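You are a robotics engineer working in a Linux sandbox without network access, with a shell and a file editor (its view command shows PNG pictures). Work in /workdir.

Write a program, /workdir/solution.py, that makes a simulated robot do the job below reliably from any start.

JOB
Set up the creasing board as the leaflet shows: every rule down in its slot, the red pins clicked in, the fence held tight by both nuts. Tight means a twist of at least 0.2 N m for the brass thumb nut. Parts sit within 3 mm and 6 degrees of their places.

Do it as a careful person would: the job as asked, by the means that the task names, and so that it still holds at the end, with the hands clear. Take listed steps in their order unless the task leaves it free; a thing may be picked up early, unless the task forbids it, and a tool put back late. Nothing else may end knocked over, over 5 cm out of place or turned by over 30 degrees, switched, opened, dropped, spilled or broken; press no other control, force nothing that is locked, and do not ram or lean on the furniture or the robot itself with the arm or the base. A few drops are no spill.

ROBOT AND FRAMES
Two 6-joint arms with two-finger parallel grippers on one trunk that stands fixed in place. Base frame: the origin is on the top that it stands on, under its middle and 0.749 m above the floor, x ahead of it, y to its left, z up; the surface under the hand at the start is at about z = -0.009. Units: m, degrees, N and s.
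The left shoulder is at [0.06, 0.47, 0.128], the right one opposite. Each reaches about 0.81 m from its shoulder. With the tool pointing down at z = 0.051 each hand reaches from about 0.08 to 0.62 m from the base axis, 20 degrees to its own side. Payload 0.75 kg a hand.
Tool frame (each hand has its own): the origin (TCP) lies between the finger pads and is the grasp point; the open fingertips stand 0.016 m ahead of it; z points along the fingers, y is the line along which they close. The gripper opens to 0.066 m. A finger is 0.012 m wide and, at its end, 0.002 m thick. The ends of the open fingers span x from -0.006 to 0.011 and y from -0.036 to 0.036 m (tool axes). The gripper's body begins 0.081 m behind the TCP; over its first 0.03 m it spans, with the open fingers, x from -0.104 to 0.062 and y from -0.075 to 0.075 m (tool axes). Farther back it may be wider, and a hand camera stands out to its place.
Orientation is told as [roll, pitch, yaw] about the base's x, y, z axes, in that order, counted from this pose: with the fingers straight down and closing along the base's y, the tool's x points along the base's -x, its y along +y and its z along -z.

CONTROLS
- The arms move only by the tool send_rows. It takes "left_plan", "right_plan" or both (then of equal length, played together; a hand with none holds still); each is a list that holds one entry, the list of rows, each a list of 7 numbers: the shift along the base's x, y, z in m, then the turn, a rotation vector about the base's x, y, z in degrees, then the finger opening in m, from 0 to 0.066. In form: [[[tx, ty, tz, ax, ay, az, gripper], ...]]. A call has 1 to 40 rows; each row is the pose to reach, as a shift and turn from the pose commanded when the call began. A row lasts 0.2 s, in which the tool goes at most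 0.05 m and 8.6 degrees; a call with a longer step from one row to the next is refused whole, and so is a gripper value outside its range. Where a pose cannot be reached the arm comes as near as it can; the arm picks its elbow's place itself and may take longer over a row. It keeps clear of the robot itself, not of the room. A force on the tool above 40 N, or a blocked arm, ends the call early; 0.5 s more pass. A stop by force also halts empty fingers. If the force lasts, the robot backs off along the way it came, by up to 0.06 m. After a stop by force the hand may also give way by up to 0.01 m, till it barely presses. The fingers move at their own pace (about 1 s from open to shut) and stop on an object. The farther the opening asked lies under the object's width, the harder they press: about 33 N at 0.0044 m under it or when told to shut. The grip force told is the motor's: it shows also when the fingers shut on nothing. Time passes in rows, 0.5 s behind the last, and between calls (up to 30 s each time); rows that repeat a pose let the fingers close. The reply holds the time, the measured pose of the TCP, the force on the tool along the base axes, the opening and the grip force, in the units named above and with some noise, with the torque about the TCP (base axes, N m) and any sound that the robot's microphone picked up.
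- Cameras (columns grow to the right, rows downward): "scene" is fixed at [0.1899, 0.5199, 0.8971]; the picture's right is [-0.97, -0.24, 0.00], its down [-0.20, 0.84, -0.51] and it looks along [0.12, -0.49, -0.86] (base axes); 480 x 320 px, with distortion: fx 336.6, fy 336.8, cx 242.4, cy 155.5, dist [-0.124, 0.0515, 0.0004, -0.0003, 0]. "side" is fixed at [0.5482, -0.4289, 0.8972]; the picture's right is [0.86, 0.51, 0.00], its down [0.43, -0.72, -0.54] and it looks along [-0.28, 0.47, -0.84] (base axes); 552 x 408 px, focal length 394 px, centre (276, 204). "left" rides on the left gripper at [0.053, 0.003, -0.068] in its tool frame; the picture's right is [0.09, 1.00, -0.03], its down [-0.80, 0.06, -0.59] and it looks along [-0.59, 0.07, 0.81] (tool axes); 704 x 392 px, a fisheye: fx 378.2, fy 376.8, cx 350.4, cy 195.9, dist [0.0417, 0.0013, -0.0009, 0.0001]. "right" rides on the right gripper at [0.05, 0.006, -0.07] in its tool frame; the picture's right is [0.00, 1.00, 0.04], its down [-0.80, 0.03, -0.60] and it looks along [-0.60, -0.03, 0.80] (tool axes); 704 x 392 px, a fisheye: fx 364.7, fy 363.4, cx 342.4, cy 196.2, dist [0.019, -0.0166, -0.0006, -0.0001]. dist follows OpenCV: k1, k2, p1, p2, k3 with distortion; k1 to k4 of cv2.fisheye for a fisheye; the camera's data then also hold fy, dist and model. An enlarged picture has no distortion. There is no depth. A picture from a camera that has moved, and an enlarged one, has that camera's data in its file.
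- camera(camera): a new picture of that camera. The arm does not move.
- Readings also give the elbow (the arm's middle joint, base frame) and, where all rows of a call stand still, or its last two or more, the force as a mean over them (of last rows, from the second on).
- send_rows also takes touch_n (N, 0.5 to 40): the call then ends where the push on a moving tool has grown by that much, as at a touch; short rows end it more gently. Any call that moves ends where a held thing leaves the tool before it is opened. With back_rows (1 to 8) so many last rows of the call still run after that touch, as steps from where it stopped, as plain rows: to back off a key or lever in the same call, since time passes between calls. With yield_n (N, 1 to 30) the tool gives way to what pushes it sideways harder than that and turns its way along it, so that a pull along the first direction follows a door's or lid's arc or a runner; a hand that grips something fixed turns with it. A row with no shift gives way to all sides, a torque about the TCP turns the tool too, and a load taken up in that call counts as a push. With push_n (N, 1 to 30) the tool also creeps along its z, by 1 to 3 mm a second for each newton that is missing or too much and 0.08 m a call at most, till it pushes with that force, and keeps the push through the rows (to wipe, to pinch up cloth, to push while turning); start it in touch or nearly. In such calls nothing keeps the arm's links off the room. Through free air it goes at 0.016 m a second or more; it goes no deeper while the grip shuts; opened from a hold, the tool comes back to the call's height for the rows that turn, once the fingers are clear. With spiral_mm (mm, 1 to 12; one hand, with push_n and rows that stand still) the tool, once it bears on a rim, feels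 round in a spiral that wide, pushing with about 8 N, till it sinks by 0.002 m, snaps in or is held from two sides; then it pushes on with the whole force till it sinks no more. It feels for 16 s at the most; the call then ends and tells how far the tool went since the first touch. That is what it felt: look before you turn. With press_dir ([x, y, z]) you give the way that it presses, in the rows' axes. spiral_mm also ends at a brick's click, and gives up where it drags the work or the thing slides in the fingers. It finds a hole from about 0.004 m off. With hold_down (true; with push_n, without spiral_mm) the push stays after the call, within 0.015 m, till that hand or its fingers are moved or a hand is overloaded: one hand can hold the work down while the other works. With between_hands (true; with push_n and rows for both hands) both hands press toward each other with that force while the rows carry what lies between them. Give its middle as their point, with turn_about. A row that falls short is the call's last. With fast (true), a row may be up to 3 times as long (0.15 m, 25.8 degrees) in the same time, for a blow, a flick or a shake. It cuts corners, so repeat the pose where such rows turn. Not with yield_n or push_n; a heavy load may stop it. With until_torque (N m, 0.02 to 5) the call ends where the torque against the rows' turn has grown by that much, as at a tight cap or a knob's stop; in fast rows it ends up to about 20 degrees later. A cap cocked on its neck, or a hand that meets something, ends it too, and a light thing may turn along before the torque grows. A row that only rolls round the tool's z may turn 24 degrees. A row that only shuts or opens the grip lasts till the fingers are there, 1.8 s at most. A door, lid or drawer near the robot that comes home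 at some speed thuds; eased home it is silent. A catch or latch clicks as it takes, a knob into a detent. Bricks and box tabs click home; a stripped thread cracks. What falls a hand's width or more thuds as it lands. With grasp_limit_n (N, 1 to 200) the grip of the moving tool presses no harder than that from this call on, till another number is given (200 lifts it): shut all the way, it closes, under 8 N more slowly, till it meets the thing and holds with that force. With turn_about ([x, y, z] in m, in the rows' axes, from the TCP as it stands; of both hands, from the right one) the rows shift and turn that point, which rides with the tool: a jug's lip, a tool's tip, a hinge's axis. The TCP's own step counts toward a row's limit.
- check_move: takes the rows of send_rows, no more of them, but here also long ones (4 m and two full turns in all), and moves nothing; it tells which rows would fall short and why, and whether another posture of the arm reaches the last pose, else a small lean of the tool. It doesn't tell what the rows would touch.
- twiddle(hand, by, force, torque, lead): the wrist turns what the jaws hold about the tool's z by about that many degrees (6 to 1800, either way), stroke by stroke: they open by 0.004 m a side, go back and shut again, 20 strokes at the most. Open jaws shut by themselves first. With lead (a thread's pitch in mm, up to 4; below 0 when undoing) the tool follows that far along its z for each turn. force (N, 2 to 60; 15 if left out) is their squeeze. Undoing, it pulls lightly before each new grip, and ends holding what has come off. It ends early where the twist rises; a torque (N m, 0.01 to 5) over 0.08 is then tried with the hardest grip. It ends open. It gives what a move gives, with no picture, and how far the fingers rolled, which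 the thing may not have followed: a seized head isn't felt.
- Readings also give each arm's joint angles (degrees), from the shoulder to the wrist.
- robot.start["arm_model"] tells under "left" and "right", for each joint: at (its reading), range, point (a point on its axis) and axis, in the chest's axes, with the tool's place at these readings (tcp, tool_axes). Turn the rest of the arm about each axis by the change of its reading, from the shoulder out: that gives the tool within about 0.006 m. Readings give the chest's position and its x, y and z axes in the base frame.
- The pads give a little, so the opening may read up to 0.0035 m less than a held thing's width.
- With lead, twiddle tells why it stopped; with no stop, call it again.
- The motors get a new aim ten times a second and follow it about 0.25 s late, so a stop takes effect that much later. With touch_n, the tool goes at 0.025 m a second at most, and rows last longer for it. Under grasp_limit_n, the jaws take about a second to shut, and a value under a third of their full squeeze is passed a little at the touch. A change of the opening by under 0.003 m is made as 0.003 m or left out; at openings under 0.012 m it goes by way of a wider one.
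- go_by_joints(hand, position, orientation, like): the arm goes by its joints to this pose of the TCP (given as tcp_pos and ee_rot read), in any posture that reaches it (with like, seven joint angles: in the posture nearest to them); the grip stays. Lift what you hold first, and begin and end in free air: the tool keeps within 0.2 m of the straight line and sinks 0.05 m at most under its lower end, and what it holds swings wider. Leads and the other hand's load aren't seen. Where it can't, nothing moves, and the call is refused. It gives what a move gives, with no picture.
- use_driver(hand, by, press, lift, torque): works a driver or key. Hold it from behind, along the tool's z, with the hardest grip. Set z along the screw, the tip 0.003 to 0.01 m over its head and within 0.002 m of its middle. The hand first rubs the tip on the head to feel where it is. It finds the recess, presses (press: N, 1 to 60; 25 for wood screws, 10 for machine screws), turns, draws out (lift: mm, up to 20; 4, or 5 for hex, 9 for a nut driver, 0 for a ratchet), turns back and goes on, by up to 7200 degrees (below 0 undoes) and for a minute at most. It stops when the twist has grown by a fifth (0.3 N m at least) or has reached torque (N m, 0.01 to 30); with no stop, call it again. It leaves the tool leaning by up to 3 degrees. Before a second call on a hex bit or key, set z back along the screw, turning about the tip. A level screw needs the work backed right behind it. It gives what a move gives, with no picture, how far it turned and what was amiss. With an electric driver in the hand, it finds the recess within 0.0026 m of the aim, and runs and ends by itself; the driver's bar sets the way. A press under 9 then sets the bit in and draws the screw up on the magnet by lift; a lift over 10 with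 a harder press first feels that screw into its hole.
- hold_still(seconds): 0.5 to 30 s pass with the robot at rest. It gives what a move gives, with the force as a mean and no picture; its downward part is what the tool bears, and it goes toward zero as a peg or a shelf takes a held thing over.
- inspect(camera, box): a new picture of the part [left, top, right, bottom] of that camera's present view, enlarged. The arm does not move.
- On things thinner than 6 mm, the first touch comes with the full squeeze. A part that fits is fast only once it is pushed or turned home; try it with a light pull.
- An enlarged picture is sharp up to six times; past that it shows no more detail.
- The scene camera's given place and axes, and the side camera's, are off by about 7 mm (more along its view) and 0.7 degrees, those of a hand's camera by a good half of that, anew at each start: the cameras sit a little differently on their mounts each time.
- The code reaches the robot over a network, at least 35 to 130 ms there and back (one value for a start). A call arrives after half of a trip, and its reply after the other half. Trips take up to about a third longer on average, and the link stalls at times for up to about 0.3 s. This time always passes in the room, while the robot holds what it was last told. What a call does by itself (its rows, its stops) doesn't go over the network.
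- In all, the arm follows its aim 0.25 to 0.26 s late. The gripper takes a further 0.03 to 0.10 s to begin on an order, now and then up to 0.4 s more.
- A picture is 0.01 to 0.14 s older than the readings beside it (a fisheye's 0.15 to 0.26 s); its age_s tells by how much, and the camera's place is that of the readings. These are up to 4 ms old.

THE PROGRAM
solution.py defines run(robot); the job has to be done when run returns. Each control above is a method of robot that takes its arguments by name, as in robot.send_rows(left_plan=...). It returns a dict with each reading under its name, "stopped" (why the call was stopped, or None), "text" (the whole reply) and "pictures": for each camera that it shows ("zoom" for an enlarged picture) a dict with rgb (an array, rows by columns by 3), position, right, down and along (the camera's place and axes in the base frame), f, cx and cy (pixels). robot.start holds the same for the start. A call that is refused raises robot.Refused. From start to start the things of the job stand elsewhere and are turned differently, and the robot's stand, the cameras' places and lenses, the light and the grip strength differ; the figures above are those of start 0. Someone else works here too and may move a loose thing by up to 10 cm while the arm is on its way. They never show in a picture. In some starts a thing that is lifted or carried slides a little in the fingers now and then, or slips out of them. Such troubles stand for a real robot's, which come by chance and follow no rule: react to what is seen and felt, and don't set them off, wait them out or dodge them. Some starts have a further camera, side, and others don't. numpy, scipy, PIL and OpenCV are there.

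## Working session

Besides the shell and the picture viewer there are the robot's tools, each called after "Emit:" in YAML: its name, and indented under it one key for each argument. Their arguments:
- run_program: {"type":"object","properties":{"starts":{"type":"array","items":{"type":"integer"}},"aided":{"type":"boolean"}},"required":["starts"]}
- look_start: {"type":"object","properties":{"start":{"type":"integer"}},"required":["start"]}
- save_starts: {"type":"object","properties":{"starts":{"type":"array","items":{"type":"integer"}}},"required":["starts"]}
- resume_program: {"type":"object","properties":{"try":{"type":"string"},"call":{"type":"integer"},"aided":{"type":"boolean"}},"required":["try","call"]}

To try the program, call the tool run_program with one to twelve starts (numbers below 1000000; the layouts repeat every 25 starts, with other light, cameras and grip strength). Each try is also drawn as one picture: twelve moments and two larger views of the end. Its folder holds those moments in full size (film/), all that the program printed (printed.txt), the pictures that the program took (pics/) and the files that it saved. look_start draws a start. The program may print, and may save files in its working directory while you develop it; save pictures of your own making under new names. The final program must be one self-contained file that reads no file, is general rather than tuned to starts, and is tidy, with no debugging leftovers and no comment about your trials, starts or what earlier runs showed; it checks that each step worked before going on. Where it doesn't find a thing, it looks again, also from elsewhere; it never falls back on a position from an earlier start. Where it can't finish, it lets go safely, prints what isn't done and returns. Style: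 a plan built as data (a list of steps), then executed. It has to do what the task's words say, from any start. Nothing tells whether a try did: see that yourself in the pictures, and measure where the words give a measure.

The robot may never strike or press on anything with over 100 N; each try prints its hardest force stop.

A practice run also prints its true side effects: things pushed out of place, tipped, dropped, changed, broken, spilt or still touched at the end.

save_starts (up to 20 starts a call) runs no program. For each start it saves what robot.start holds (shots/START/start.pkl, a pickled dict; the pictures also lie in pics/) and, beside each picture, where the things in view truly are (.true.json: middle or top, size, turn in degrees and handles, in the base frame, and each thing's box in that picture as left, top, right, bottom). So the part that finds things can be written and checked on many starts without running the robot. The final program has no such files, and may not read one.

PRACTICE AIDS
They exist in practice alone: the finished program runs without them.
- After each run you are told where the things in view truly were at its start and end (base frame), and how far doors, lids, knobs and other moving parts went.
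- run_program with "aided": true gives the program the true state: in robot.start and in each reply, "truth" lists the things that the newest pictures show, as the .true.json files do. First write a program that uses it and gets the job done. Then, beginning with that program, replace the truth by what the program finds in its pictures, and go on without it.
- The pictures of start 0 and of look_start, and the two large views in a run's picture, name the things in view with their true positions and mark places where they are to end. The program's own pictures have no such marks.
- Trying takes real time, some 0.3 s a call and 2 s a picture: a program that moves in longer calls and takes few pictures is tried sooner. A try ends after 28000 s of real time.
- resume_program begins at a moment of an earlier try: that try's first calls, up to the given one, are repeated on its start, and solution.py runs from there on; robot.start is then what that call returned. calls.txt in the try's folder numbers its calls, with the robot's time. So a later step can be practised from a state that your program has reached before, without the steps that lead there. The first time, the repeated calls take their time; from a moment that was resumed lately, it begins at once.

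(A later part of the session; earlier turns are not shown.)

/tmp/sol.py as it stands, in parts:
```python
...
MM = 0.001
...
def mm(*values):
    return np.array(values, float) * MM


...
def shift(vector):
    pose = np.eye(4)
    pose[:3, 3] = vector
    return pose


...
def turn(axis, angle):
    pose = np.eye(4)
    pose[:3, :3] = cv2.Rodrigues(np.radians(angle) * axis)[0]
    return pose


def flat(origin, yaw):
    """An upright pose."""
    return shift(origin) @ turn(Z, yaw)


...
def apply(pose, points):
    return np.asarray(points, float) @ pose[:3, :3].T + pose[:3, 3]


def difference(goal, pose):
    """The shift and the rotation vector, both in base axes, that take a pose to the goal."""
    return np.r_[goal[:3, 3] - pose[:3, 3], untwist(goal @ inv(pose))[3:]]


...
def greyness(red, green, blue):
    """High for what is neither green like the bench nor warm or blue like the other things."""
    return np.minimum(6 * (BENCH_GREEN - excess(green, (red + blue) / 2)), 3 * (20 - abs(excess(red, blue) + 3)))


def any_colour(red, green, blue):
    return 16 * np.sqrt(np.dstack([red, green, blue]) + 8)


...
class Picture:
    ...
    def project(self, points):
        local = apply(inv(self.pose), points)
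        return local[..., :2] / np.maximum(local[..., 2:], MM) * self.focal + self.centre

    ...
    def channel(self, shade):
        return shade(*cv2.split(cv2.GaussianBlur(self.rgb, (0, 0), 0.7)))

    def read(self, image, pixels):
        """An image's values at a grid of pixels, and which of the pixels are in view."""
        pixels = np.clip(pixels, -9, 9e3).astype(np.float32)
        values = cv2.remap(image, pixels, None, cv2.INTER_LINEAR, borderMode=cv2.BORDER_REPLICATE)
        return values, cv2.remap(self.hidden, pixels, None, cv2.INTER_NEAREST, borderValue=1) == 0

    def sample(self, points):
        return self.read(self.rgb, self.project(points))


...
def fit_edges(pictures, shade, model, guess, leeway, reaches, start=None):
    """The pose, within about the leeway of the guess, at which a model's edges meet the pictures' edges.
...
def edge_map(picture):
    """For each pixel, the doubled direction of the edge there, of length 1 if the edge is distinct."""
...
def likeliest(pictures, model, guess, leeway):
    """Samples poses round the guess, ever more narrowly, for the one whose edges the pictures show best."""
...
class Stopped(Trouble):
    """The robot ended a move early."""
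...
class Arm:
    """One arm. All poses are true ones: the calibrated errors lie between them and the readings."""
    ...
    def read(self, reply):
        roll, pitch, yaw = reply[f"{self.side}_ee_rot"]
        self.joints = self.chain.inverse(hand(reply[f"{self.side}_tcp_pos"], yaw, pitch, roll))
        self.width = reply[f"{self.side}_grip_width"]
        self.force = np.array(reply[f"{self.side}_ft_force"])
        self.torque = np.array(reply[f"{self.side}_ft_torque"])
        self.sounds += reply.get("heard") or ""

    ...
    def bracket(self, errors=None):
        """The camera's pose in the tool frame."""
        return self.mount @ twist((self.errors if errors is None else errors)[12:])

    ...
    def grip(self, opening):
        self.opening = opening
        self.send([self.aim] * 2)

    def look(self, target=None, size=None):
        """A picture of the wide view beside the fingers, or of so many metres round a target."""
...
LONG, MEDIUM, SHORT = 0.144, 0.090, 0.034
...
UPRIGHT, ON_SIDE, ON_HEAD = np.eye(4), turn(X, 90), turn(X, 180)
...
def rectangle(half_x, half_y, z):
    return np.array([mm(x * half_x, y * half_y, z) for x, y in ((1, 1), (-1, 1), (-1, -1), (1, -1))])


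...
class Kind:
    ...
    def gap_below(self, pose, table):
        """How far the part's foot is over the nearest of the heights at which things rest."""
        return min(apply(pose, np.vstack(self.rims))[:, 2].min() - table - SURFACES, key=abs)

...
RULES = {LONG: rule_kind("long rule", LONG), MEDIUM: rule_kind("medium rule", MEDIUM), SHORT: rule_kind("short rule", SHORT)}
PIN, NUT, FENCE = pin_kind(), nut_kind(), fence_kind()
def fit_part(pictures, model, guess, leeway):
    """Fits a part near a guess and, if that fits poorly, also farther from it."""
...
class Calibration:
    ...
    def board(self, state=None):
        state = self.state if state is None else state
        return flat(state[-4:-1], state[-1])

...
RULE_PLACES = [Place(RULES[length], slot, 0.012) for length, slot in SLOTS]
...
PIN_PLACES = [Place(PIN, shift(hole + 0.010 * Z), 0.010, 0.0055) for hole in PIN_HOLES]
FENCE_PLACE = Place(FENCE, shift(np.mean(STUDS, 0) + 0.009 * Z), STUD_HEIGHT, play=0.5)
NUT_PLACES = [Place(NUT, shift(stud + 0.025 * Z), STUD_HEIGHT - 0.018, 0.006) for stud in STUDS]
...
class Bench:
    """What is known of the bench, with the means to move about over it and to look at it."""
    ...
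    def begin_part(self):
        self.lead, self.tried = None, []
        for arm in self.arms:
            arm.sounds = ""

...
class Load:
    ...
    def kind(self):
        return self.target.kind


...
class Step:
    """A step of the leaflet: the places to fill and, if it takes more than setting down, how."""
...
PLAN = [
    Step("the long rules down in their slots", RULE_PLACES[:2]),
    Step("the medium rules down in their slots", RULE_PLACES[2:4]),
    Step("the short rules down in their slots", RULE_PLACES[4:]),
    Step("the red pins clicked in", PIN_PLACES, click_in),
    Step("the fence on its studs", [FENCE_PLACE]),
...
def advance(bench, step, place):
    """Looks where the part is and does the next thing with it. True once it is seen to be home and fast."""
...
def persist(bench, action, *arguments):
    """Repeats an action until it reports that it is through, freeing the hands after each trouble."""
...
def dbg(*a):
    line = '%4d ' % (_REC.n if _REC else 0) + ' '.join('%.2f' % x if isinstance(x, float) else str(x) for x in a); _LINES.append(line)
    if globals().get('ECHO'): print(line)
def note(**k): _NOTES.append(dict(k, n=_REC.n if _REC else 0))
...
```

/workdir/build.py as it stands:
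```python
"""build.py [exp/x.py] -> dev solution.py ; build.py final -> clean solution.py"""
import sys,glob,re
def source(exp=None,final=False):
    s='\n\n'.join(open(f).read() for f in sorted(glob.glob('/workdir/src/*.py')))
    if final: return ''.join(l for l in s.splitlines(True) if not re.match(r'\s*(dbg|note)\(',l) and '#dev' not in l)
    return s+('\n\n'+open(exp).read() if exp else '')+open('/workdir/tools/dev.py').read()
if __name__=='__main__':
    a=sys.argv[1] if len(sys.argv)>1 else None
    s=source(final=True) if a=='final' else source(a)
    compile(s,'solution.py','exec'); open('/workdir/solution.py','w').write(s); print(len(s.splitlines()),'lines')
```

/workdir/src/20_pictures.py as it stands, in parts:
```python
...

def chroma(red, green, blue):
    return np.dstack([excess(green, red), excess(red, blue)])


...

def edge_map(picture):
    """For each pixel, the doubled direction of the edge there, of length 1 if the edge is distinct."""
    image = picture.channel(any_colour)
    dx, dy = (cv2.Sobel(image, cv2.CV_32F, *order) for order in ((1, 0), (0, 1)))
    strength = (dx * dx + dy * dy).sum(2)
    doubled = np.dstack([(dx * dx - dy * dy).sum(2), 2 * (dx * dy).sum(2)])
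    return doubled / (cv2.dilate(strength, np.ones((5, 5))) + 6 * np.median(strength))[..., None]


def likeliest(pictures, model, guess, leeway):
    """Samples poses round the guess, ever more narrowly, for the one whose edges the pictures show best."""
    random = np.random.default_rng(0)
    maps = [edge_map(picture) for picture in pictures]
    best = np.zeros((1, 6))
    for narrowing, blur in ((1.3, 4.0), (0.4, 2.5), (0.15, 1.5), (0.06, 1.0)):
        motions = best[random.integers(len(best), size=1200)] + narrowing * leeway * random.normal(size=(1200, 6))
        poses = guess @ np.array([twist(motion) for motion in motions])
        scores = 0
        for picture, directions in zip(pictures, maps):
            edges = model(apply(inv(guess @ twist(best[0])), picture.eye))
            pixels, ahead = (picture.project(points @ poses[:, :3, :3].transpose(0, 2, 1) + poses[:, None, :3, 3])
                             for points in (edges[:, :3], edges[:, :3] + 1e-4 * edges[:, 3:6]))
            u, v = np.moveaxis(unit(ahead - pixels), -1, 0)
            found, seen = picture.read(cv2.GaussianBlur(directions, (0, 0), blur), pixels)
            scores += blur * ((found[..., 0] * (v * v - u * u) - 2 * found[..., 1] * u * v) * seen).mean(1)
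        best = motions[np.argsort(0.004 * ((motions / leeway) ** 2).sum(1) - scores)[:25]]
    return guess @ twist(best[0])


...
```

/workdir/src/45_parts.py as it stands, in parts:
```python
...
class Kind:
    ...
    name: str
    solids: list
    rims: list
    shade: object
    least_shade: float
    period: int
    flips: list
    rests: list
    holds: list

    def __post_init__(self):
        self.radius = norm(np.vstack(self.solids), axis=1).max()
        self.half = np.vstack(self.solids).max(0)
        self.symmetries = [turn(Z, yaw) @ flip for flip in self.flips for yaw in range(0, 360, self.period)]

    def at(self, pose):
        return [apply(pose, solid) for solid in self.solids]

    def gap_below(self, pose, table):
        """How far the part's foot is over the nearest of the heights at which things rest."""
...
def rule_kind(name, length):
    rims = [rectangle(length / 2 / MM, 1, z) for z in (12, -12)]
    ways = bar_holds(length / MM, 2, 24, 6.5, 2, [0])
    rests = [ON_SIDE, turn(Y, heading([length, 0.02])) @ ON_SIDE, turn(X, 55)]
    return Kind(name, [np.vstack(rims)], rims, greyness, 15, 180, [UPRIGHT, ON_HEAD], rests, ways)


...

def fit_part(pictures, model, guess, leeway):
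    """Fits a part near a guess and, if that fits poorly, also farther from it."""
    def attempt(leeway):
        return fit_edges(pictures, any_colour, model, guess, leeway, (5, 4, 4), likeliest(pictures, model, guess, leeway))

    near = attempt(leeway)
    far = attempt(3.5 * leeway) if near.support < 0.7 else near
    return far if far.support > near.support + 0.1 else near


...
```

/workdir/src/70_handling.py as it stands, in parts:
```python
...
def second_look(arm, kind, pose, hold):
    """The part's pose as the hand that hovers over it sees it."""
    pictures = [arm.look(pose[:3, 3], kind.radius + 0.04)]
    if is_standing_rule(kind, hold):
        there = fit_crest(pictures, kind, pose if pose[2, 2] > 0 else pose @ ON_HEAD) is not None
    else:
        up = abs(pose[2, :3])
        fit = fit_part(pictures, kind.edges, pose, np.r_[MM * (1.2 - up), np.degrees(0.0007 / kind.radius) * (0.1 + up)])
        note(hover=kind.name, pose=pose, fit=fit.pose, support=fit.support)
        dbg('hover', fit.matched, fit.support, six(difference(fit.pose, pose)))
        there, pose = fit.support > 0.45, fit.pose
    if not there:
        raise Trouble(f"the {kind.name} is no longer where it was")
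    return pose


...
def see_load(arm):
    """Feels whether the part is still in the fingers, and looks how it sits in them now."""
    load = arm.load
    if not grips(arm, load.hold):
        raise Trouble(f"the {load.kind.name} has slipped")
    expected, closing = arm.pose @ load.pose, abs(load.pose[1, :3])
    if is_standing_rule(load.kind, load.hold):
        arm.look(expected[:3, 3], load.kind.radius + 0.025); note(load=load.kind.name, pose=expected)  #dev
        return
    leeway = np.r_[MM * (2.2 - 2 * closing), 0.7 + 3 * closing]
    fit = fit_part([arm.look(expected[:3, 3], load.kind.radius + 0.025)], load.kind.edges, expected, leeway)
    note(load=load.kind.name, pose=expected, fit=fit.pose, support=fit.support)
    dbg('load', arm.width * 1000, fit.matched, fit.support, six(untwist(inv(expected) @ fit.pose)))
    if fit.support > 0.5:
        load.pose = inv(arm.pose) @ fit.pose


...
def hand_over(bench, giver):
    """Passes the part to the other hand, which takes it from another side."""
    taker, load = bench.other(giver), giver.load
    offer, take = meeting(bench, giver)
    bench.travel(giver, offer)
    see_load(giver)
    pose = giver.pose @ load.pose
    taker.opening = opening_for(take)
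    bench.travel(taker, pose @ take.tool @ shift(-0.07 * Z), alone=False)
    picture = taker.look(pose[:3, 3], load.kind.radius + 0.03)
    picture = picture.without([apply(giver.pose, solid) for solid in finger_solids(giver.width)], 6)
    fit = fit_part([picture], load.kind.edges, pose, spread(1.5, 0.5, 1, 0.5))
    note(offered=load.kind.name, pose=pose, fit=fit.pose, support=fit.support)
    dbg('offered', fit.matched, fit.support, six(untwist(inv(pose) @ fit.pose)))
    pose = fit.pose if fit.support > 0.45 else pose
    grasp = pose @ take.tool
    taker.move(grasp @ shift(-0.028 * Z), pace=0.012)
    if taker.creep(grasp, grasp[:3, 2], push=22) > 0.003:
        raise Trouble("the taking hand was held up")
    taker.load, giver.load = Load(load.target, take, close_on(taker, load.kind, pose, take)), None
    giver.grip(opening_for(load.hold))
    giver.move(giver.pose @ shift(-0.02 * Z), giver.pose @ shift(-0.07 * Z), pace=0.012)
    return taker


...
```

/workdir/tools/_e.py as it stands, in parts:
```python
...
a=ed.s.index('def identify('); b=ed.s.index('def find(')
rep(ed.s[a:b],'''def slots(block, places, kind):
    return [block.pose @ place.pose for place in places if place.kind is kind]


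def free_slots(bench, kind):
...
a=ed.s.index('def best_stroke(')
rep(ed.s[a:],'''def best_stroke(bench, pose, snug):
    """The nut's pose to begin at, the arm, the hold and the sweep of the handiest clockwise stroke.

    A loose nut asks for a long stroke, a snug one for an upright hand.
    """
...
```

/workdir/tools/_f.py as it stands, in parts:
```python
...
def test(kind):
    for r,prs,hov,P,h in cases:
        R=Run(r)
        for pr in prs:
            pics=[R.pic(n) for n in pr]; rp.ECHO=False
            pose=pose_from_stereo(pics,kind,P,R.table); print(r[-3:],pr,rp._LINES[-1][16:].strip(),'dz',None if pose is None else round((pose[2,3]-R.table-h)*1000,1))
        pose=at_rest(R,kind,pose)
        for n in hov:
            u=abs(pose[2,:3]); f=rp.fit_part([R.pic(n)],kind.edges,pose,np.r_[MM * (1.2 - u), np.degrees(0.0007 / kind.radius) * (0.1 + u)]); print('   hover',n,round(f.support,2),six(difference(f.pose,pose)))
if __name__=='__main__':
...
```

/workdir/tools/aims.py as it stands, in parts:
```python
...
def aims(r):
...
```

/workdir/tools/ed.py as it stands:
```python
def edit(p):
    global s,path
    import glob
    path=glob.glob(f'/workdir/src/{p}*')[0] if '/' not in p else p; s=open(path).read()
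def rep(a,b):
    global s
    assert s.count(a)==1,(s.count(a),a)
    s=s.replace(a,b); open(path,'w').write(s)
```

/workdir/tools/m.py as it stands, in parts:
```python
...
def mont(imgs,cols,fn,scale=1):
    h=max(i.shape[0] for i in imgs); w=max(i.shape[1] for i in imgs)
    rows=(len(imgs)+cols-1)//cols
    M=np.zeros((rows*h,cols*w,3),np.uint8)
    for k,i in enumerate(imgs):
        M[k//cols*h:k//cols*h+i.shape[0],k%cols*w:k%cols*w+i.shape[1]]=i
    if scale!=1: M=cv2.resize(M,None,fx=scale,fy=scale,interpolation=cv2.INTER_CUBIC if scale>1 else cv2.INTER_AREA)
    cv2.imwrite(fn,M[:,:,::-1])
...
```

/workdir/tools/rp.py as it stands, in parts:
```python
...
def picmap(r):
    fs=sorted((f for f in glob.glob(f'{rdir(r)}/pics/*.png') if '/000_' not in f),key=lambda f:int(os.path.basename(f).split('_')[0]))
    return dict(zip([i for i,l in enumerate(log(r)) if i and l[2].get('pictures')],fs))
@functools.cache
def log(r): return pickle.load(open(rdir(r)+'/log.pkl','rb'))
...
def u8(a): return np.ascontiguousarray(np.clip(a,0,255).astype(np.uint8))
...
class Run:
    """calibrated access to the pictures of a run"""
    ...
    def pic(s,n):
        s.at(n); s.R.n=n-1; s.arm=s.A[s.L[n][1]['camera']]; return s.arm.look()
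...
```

```bash
cd /workdir/tools && python3 - <<'E'
from ed import *
import ed
edit('20')
rep('''def chroma(red''','''def mostly_grey(red, green, blue):
    """Brings out the outline of polished steel rather than the highlights on it."""
    return np.dstack([any_colour(red, green, blue) / 3, 1.5 * greyness(red, green, blue).clip(0, 25)])


def chroma(red''')
rep('''def edge_map(picture):
    """For each pixel, the doubled direction of the edge there, of length 1 if the edge is distinct."""
    image = picture.channel(any_colour)
''','''def edge_map(image):
    """For each pixel, the doubled direction of the edge there, of length 1 if the edge is distinct."""
''')
rep('def likeliest(pictures, model,','def likeliest(pictures, shade, model,')
rep('edge_map(picture) for','edge_map(picture.channel(shade)) for')
edit('45')
rep('''    holds: list

    def __post''','''    holds: list
    contrast: object = any_colour

    def __post''')
rep('''    rims = [rectangle(length / 2 / MM, 1, z) for z in (12, -12)]
''','''    rims, bevels = ([rectangle(length / 2 / MM, y, side * z) for side in (1, -1)] for y, z in ((1, 11.3), (0.4, 12)))
''')
rep('[np.vstack(rims)], rims, greyness, 15, 180, [UPRIGHT, ON_HEAD], rests, ways)','[np.vstack(rims + bevels)], rims, greyness, 15, 180, [UPRIGHT, ON_HEAD], rests, ways, mostly_grey)')
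rep('def fit_part(pictures, model,','def fit_part(pictures, kind,')
rep('''        return fit_edges(pictures, any_colour, model, guess, leeway, (5, 4, 4), likeliest(pictures, model, guess, leeway))
''','''        start = likeliest(pictures, kind.contrast, kind.edges, guess, leeway)
        return fit_edges(pictures, kind.contrast, kind.edges, guess, leeway, (5, 4, 4), start)
''')
rep('fit_part(pictures, kind.edges,','fit_part(pictures, kind,')
edit('70')
rep('fit_part(pictures, kind.edges,','fit_part(pictures, kind,')
rep('load.kind.edges, expected','load.kind, expected')
rep('load.kind.edges, pose','load.kind, pose')
E
sed -i 's/kind.edges,pose/kind,pose/' _f.py; python3 -c "
from _f import *
test(RULES[LONG])"
```

```text
117 (105, 107) rule [1.73 1.64 1.33] 0.75 [347.99 315.68  -7.9 ] tilt 89.77 dz -0.5
117 (130, 132) rule [1.97 1.92 1.8 ] 0.99 [348.41 316.07  -7.86] tilt 91.15 dz -0.4
117 (144, 146) rule [1.97 1.68 1.57] 0.99 [348.13 315.93  -8.34] tilt 90.55 dz -0.9
117 (169, 171) rule [1.61 1.55 1.49] 0.63 [348.18 315.7   -7.77] tilt 89.90 dz -0.3
   hover 109 0.85 [-0.04 -0.28 -0.1   0.    0.01 -0.07]
   hover 134 0.91 [ 0.02  0.07 -0.08  0.    0.01 -0.05]
   hover 148 0.71 [ 0.23  0.54 -0.05  0.    0.01  0.01]
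   hover 173 0.91 [-0.1   0.13 -0.04  0.    0.01 -0.06]
108 (103, 105) rule [1.77 1.73 0.89] 0.81 [371.67 403.62  11.37] tilt 89.71 dz -0.6
108 (162, 164) rule [1.82 1.76 0.72] 0.85 [372.11 403.94  10.83] tilt 91.16 dz -1.2
108 (173, 175) rule [1.83 1.79 0.78] 0.86 [371.87 403.69  11.  ] tilt 91.00 dz -1.0
108 (184, 186) rule [1.79 1.65 1.12] 0.84 [371.85 403.93  11.55] tilt 91.22 dz -0.5
108 (195, 197) rule [1.85 1.64 0.75] 0.89 [372.08 403.81  11.14] tilt 91.88 dz -0.9
   hover 107 0.97 [-0.19  0.48 -0.09  0.   -0.   -0.03]
rt0 (5, 7) rule [1.67 1.61 0.6 ] 0.72 [345.74 283.72   7.53] tilt 90.89 dz -0.9
   hover 9 0.86 [ 0.35 -0.11 -0.15  0.01 -0.    0.07]
```

```bash
cd /workdir/tools && python3 - <<'E'
from ed import *
edit('45')
rep('''    rims, bevels = ([rectangle(length / 2 / MM, y, side * z) for side in (1, -1)] for y, z in ((1, 11.3), (0.4, 12)))
''','''    rims, bevels = ([rectangle(length / 2 / MM, y, side * z) for side in (1, -1)] for y, z in ((0.4, 12), (1, 11.3)))
''')
rep('np.vstack(self.rims))[:, 2].min()','np.vstack(self.rims + self.solids[:1]))[:, 2].min()')
import ed
open(ed.path,'a').write('''

def bevel_clarity(picture, pose):
    """How clearly a rule, seen from its side, shows along its top the two crisp lines of a bevel. Its foot has none."""
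    x, z = np.meshgrid(np.arange(-15, 15, 0.1), np.arange(9, 14.5, 0.05), indexing="ij")
    colours, _ = picture.read(picture.channel(any_colour), picture.project(apply(pose, MM * np.dstack([x, 0 * x, z]))))
    steps = norm(ndimage.gaussian_filter(colours, (15, 1.2, 0), order=(0, 1, 0)), axis=2)
    lines = ndimage.maximum_filter1d(steps - ndimage.grey_opening(steps, (1, 11)), 3)
    return np.sqrt(np.minimum(lines[:, 14:], lines[:, :-14]).max(1)).mean()
''')
E
cat > _a.py <<'E'
from rp import *
R=Run('036_start117')
P=flat(mm(348.2,315.8,-7.6),-7.2)@turn(X,-90); print(P[:3,2])
for n,x in zip(list(picmap(R.r)),(-55,-20,20,55,0,0,0,0)):
    p=R.pic(n); Q=P@shift(mm(x,0,0)); print(n,p.rgb.shape,p.focal,bevel_clarity(p,Q),bevel_clarity(p,Q@ON_HEAD))
E
python3 _a.py; ls ../runs/036_start117/pics
```

```text
[0.13 0.99 0.  ]
1 (704, 704, 3) 1384.7 0.37780142 0.33050963
2 (704, 704, 3) 2570.6 0.49201426 0.38574162
3 (704, 704, 3) 2626.2 2.0178742 1.2618613
4 (704, 704, 3) 2626.2 2.5693157 0.5106721
7 (704, 704, 3) 1582.1 0.3004068 0.282257
9 (704, 704, 3) 1344.5 0.22065964 0.25544587
11 (704, 704, 3) 1400.7 0.29843837 0.2985872
13 (704, 704, 3) 1329.8 0.23900345 1.5761422
206_zoom.json
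206_zoom.png
207_zoom.json
207_zoom.png
208_zoom.json
208_zoom.png
209_zoom.json
209_zoom.png
210_zoom.json
210_zoom.png
213_zoom.json
213_zoom.png
216_zoom.json
216_zoom.png
218_zoom.json
218_zoom.png
220_zoom.json
220_zoom.png
```

```bash
cd /workdir/tools && cat > _a.py <<'E'
from rp import *
R=Run('036_start117')
P=flat(mm(348.2,315.8,-7.6),-7.2)@turn(X,-90); ims=[]
for n,x in zip(list(picmap(R.r)),(-55,-20,20,55,0,0,0,0)):
    p=R.pic(n); Q=P@shift(mm(x,0,0))
    x, z = np.meshgrid(np.arange(-15, 15, 0.1), np.arange(-20, 20, 0.1), indexing="ij")
    ims.append(u8(1.5*p.sample(apply(Q,MM*np.dstack([x,0*x,z])))[0]))
mont(ims,4,'/workdir/v/a.png',1)
E
python3 _a.py
```

```text
(no output)
```

View /workdir/v/a.png

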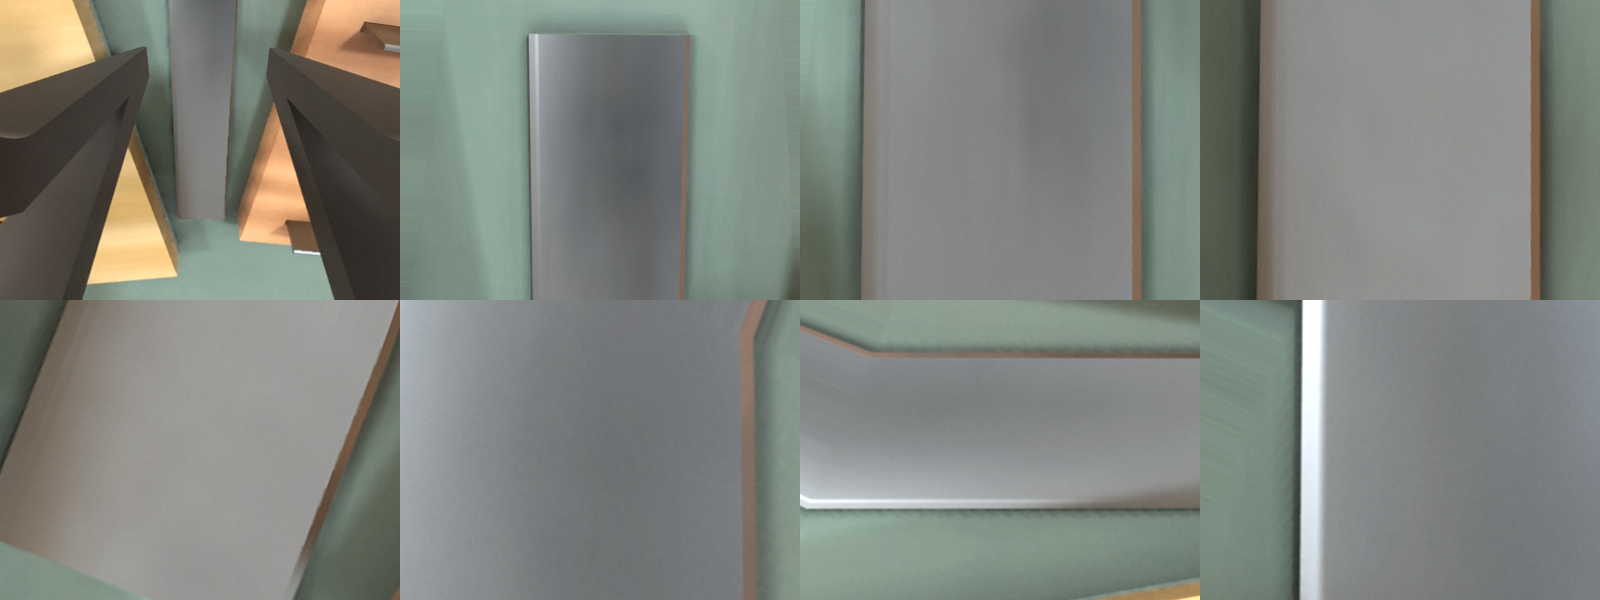

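```bash
cd /workdir/tools && python3 - <<'E'
from ed import *
edit('./rp.py')
rep("return dict(zip([i for i,l in enumerate(log(r)) if i and l[2].get('pictures')],fs))","ns=[i for i,l in enumerate(log(r)) if i and l[2].get('pictures')]\n    return dict(zip(ns,fs[-len(ns):]))")
E
sed -i 's/^    x, z = np.meshgrid/    print(n,bevel_clarity(p,Q),bevel_clarity(p,Q@ON_HEAD))\n&/' _a.py; python3 _a.py
```

```text
1 1.4351104 1.6542163
2 2.1480193 1.1130686
3 2.744902 0.7529969
4 1.8099982 0.96272224
7 1.3881226 1.6831795
9 0.9182405 1.3752964
11 1.5044105 1.9596324
13 1.1275283 1.7800789
```

View /workdir/v/a.png

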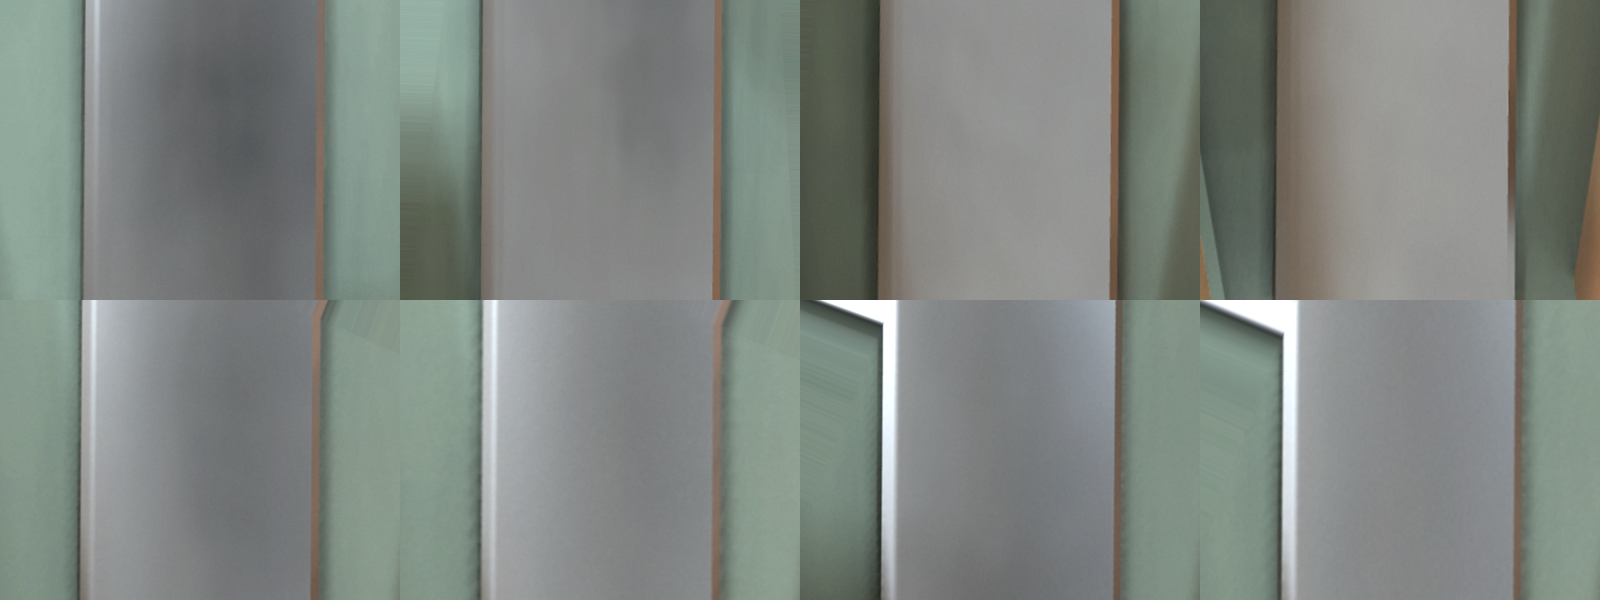

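```bash
cd /workdir && cat > exp/drop.py <<'E'
_send = Arm.send
_D = dict(pending=False)
def _dropping_send(self, aims, **options):
    rng = _D.get('rng')
    if _D['pending'] and self.load and len(aims) > 7 and rng.random() < (0.5 if self.load.hold.takes else 1):
        _D['pending'] = False
        k = int(rng.integers(1, len(aims) - 3))
        _send(self, aims[:k])
        self.opening = max(self.width + 0.006, 0.012)
        dbg('DROP', self.load.kind.name, (self.pose @ self.load.pose)[:3, 3] * 1000)
        _send(self, aims[k:k + 3])
        self.grip(0.0)
        lost, self.load = self.pose @ self.load.pose, self.load
        raise Stopped("dropped")
    _send(self, aims, **options)
Arm.send = _dropping_send
def _zooms(arm, tag):
    load = arm.load
    if load.kind in RULES.values() and load.hold.takes:
        pose = arm.pose @ load.pose
        x = np.clip(apply(inv(load.pose), arm.bracket()[:3, 3])[0] * 0.6 + load.hold.tool[0, 3] * 0.4, -load.kind.half[0] + 0.017, load.kind.half[0] - 0.017)
        arm.look(apply(pose, x * X), 0.021)
        note(bevel=tag, pose=pose, x=x, kind=load.kind.name)
_see_load = see_load
def see_load(arm):
    _see_load(arm)
    _zooms(arm, 'held')
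_hand_over = hand_over
def hand_over(bench, giver):
    if giver.load.kind in RULES.values():
        see_load(giver)
    return _hand_over(bench, giver)
def experiment(robot):
    global ROUNDS
    ROUNDS = 9
    _D['rng'] = rng = np.random.default_rng(int(abs(robot.start['left_tcp_pos'][0] + robot.start['right_tcp_pos'][2]) * 1e4))
    bench = Bench(robot)
    persist(bench, Bench.survey)
    for step in PLAN:
        for place in sorted(step.places, key=lambda place: -norm(difference(bench.board.pose @ place.pose, bench.holder.pose)[:3])):
            dbg('STEP', place.kind.name)
            bench.begin_part()
            _D['pending'] = rng.random() < (0.6 if place.kind in RULES.values() else 0.9)
            if place.kind is NUT:
                step = Step('', [], lambda *a: bench.__setattr__('stop', True))
                ok = persist(bench, lambda *a: advance(*a) or place in bench.fastened, step, place)
            else:
                ok = persist(bench, advance, step, place)
            if not ok:
                dbg('FAILED', place.kind.name)
                _print('FAILED', place.kind.name)
                continue
            bench.filled.append(place)
            note(filled=[(RULE_PLACES + PIN_PLACES + [FENCE_PLACE] + NUT_PLACES).index(p) for p in bench.filled])
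    persist(bench, clear_hands)
import builtins
_print = builtins.print
def print(*a):
    if not str(a[0]).startswith('Setback'): _print(*a)
E
python3 build.py exp/drop.py
```

```text
2060 lines
```

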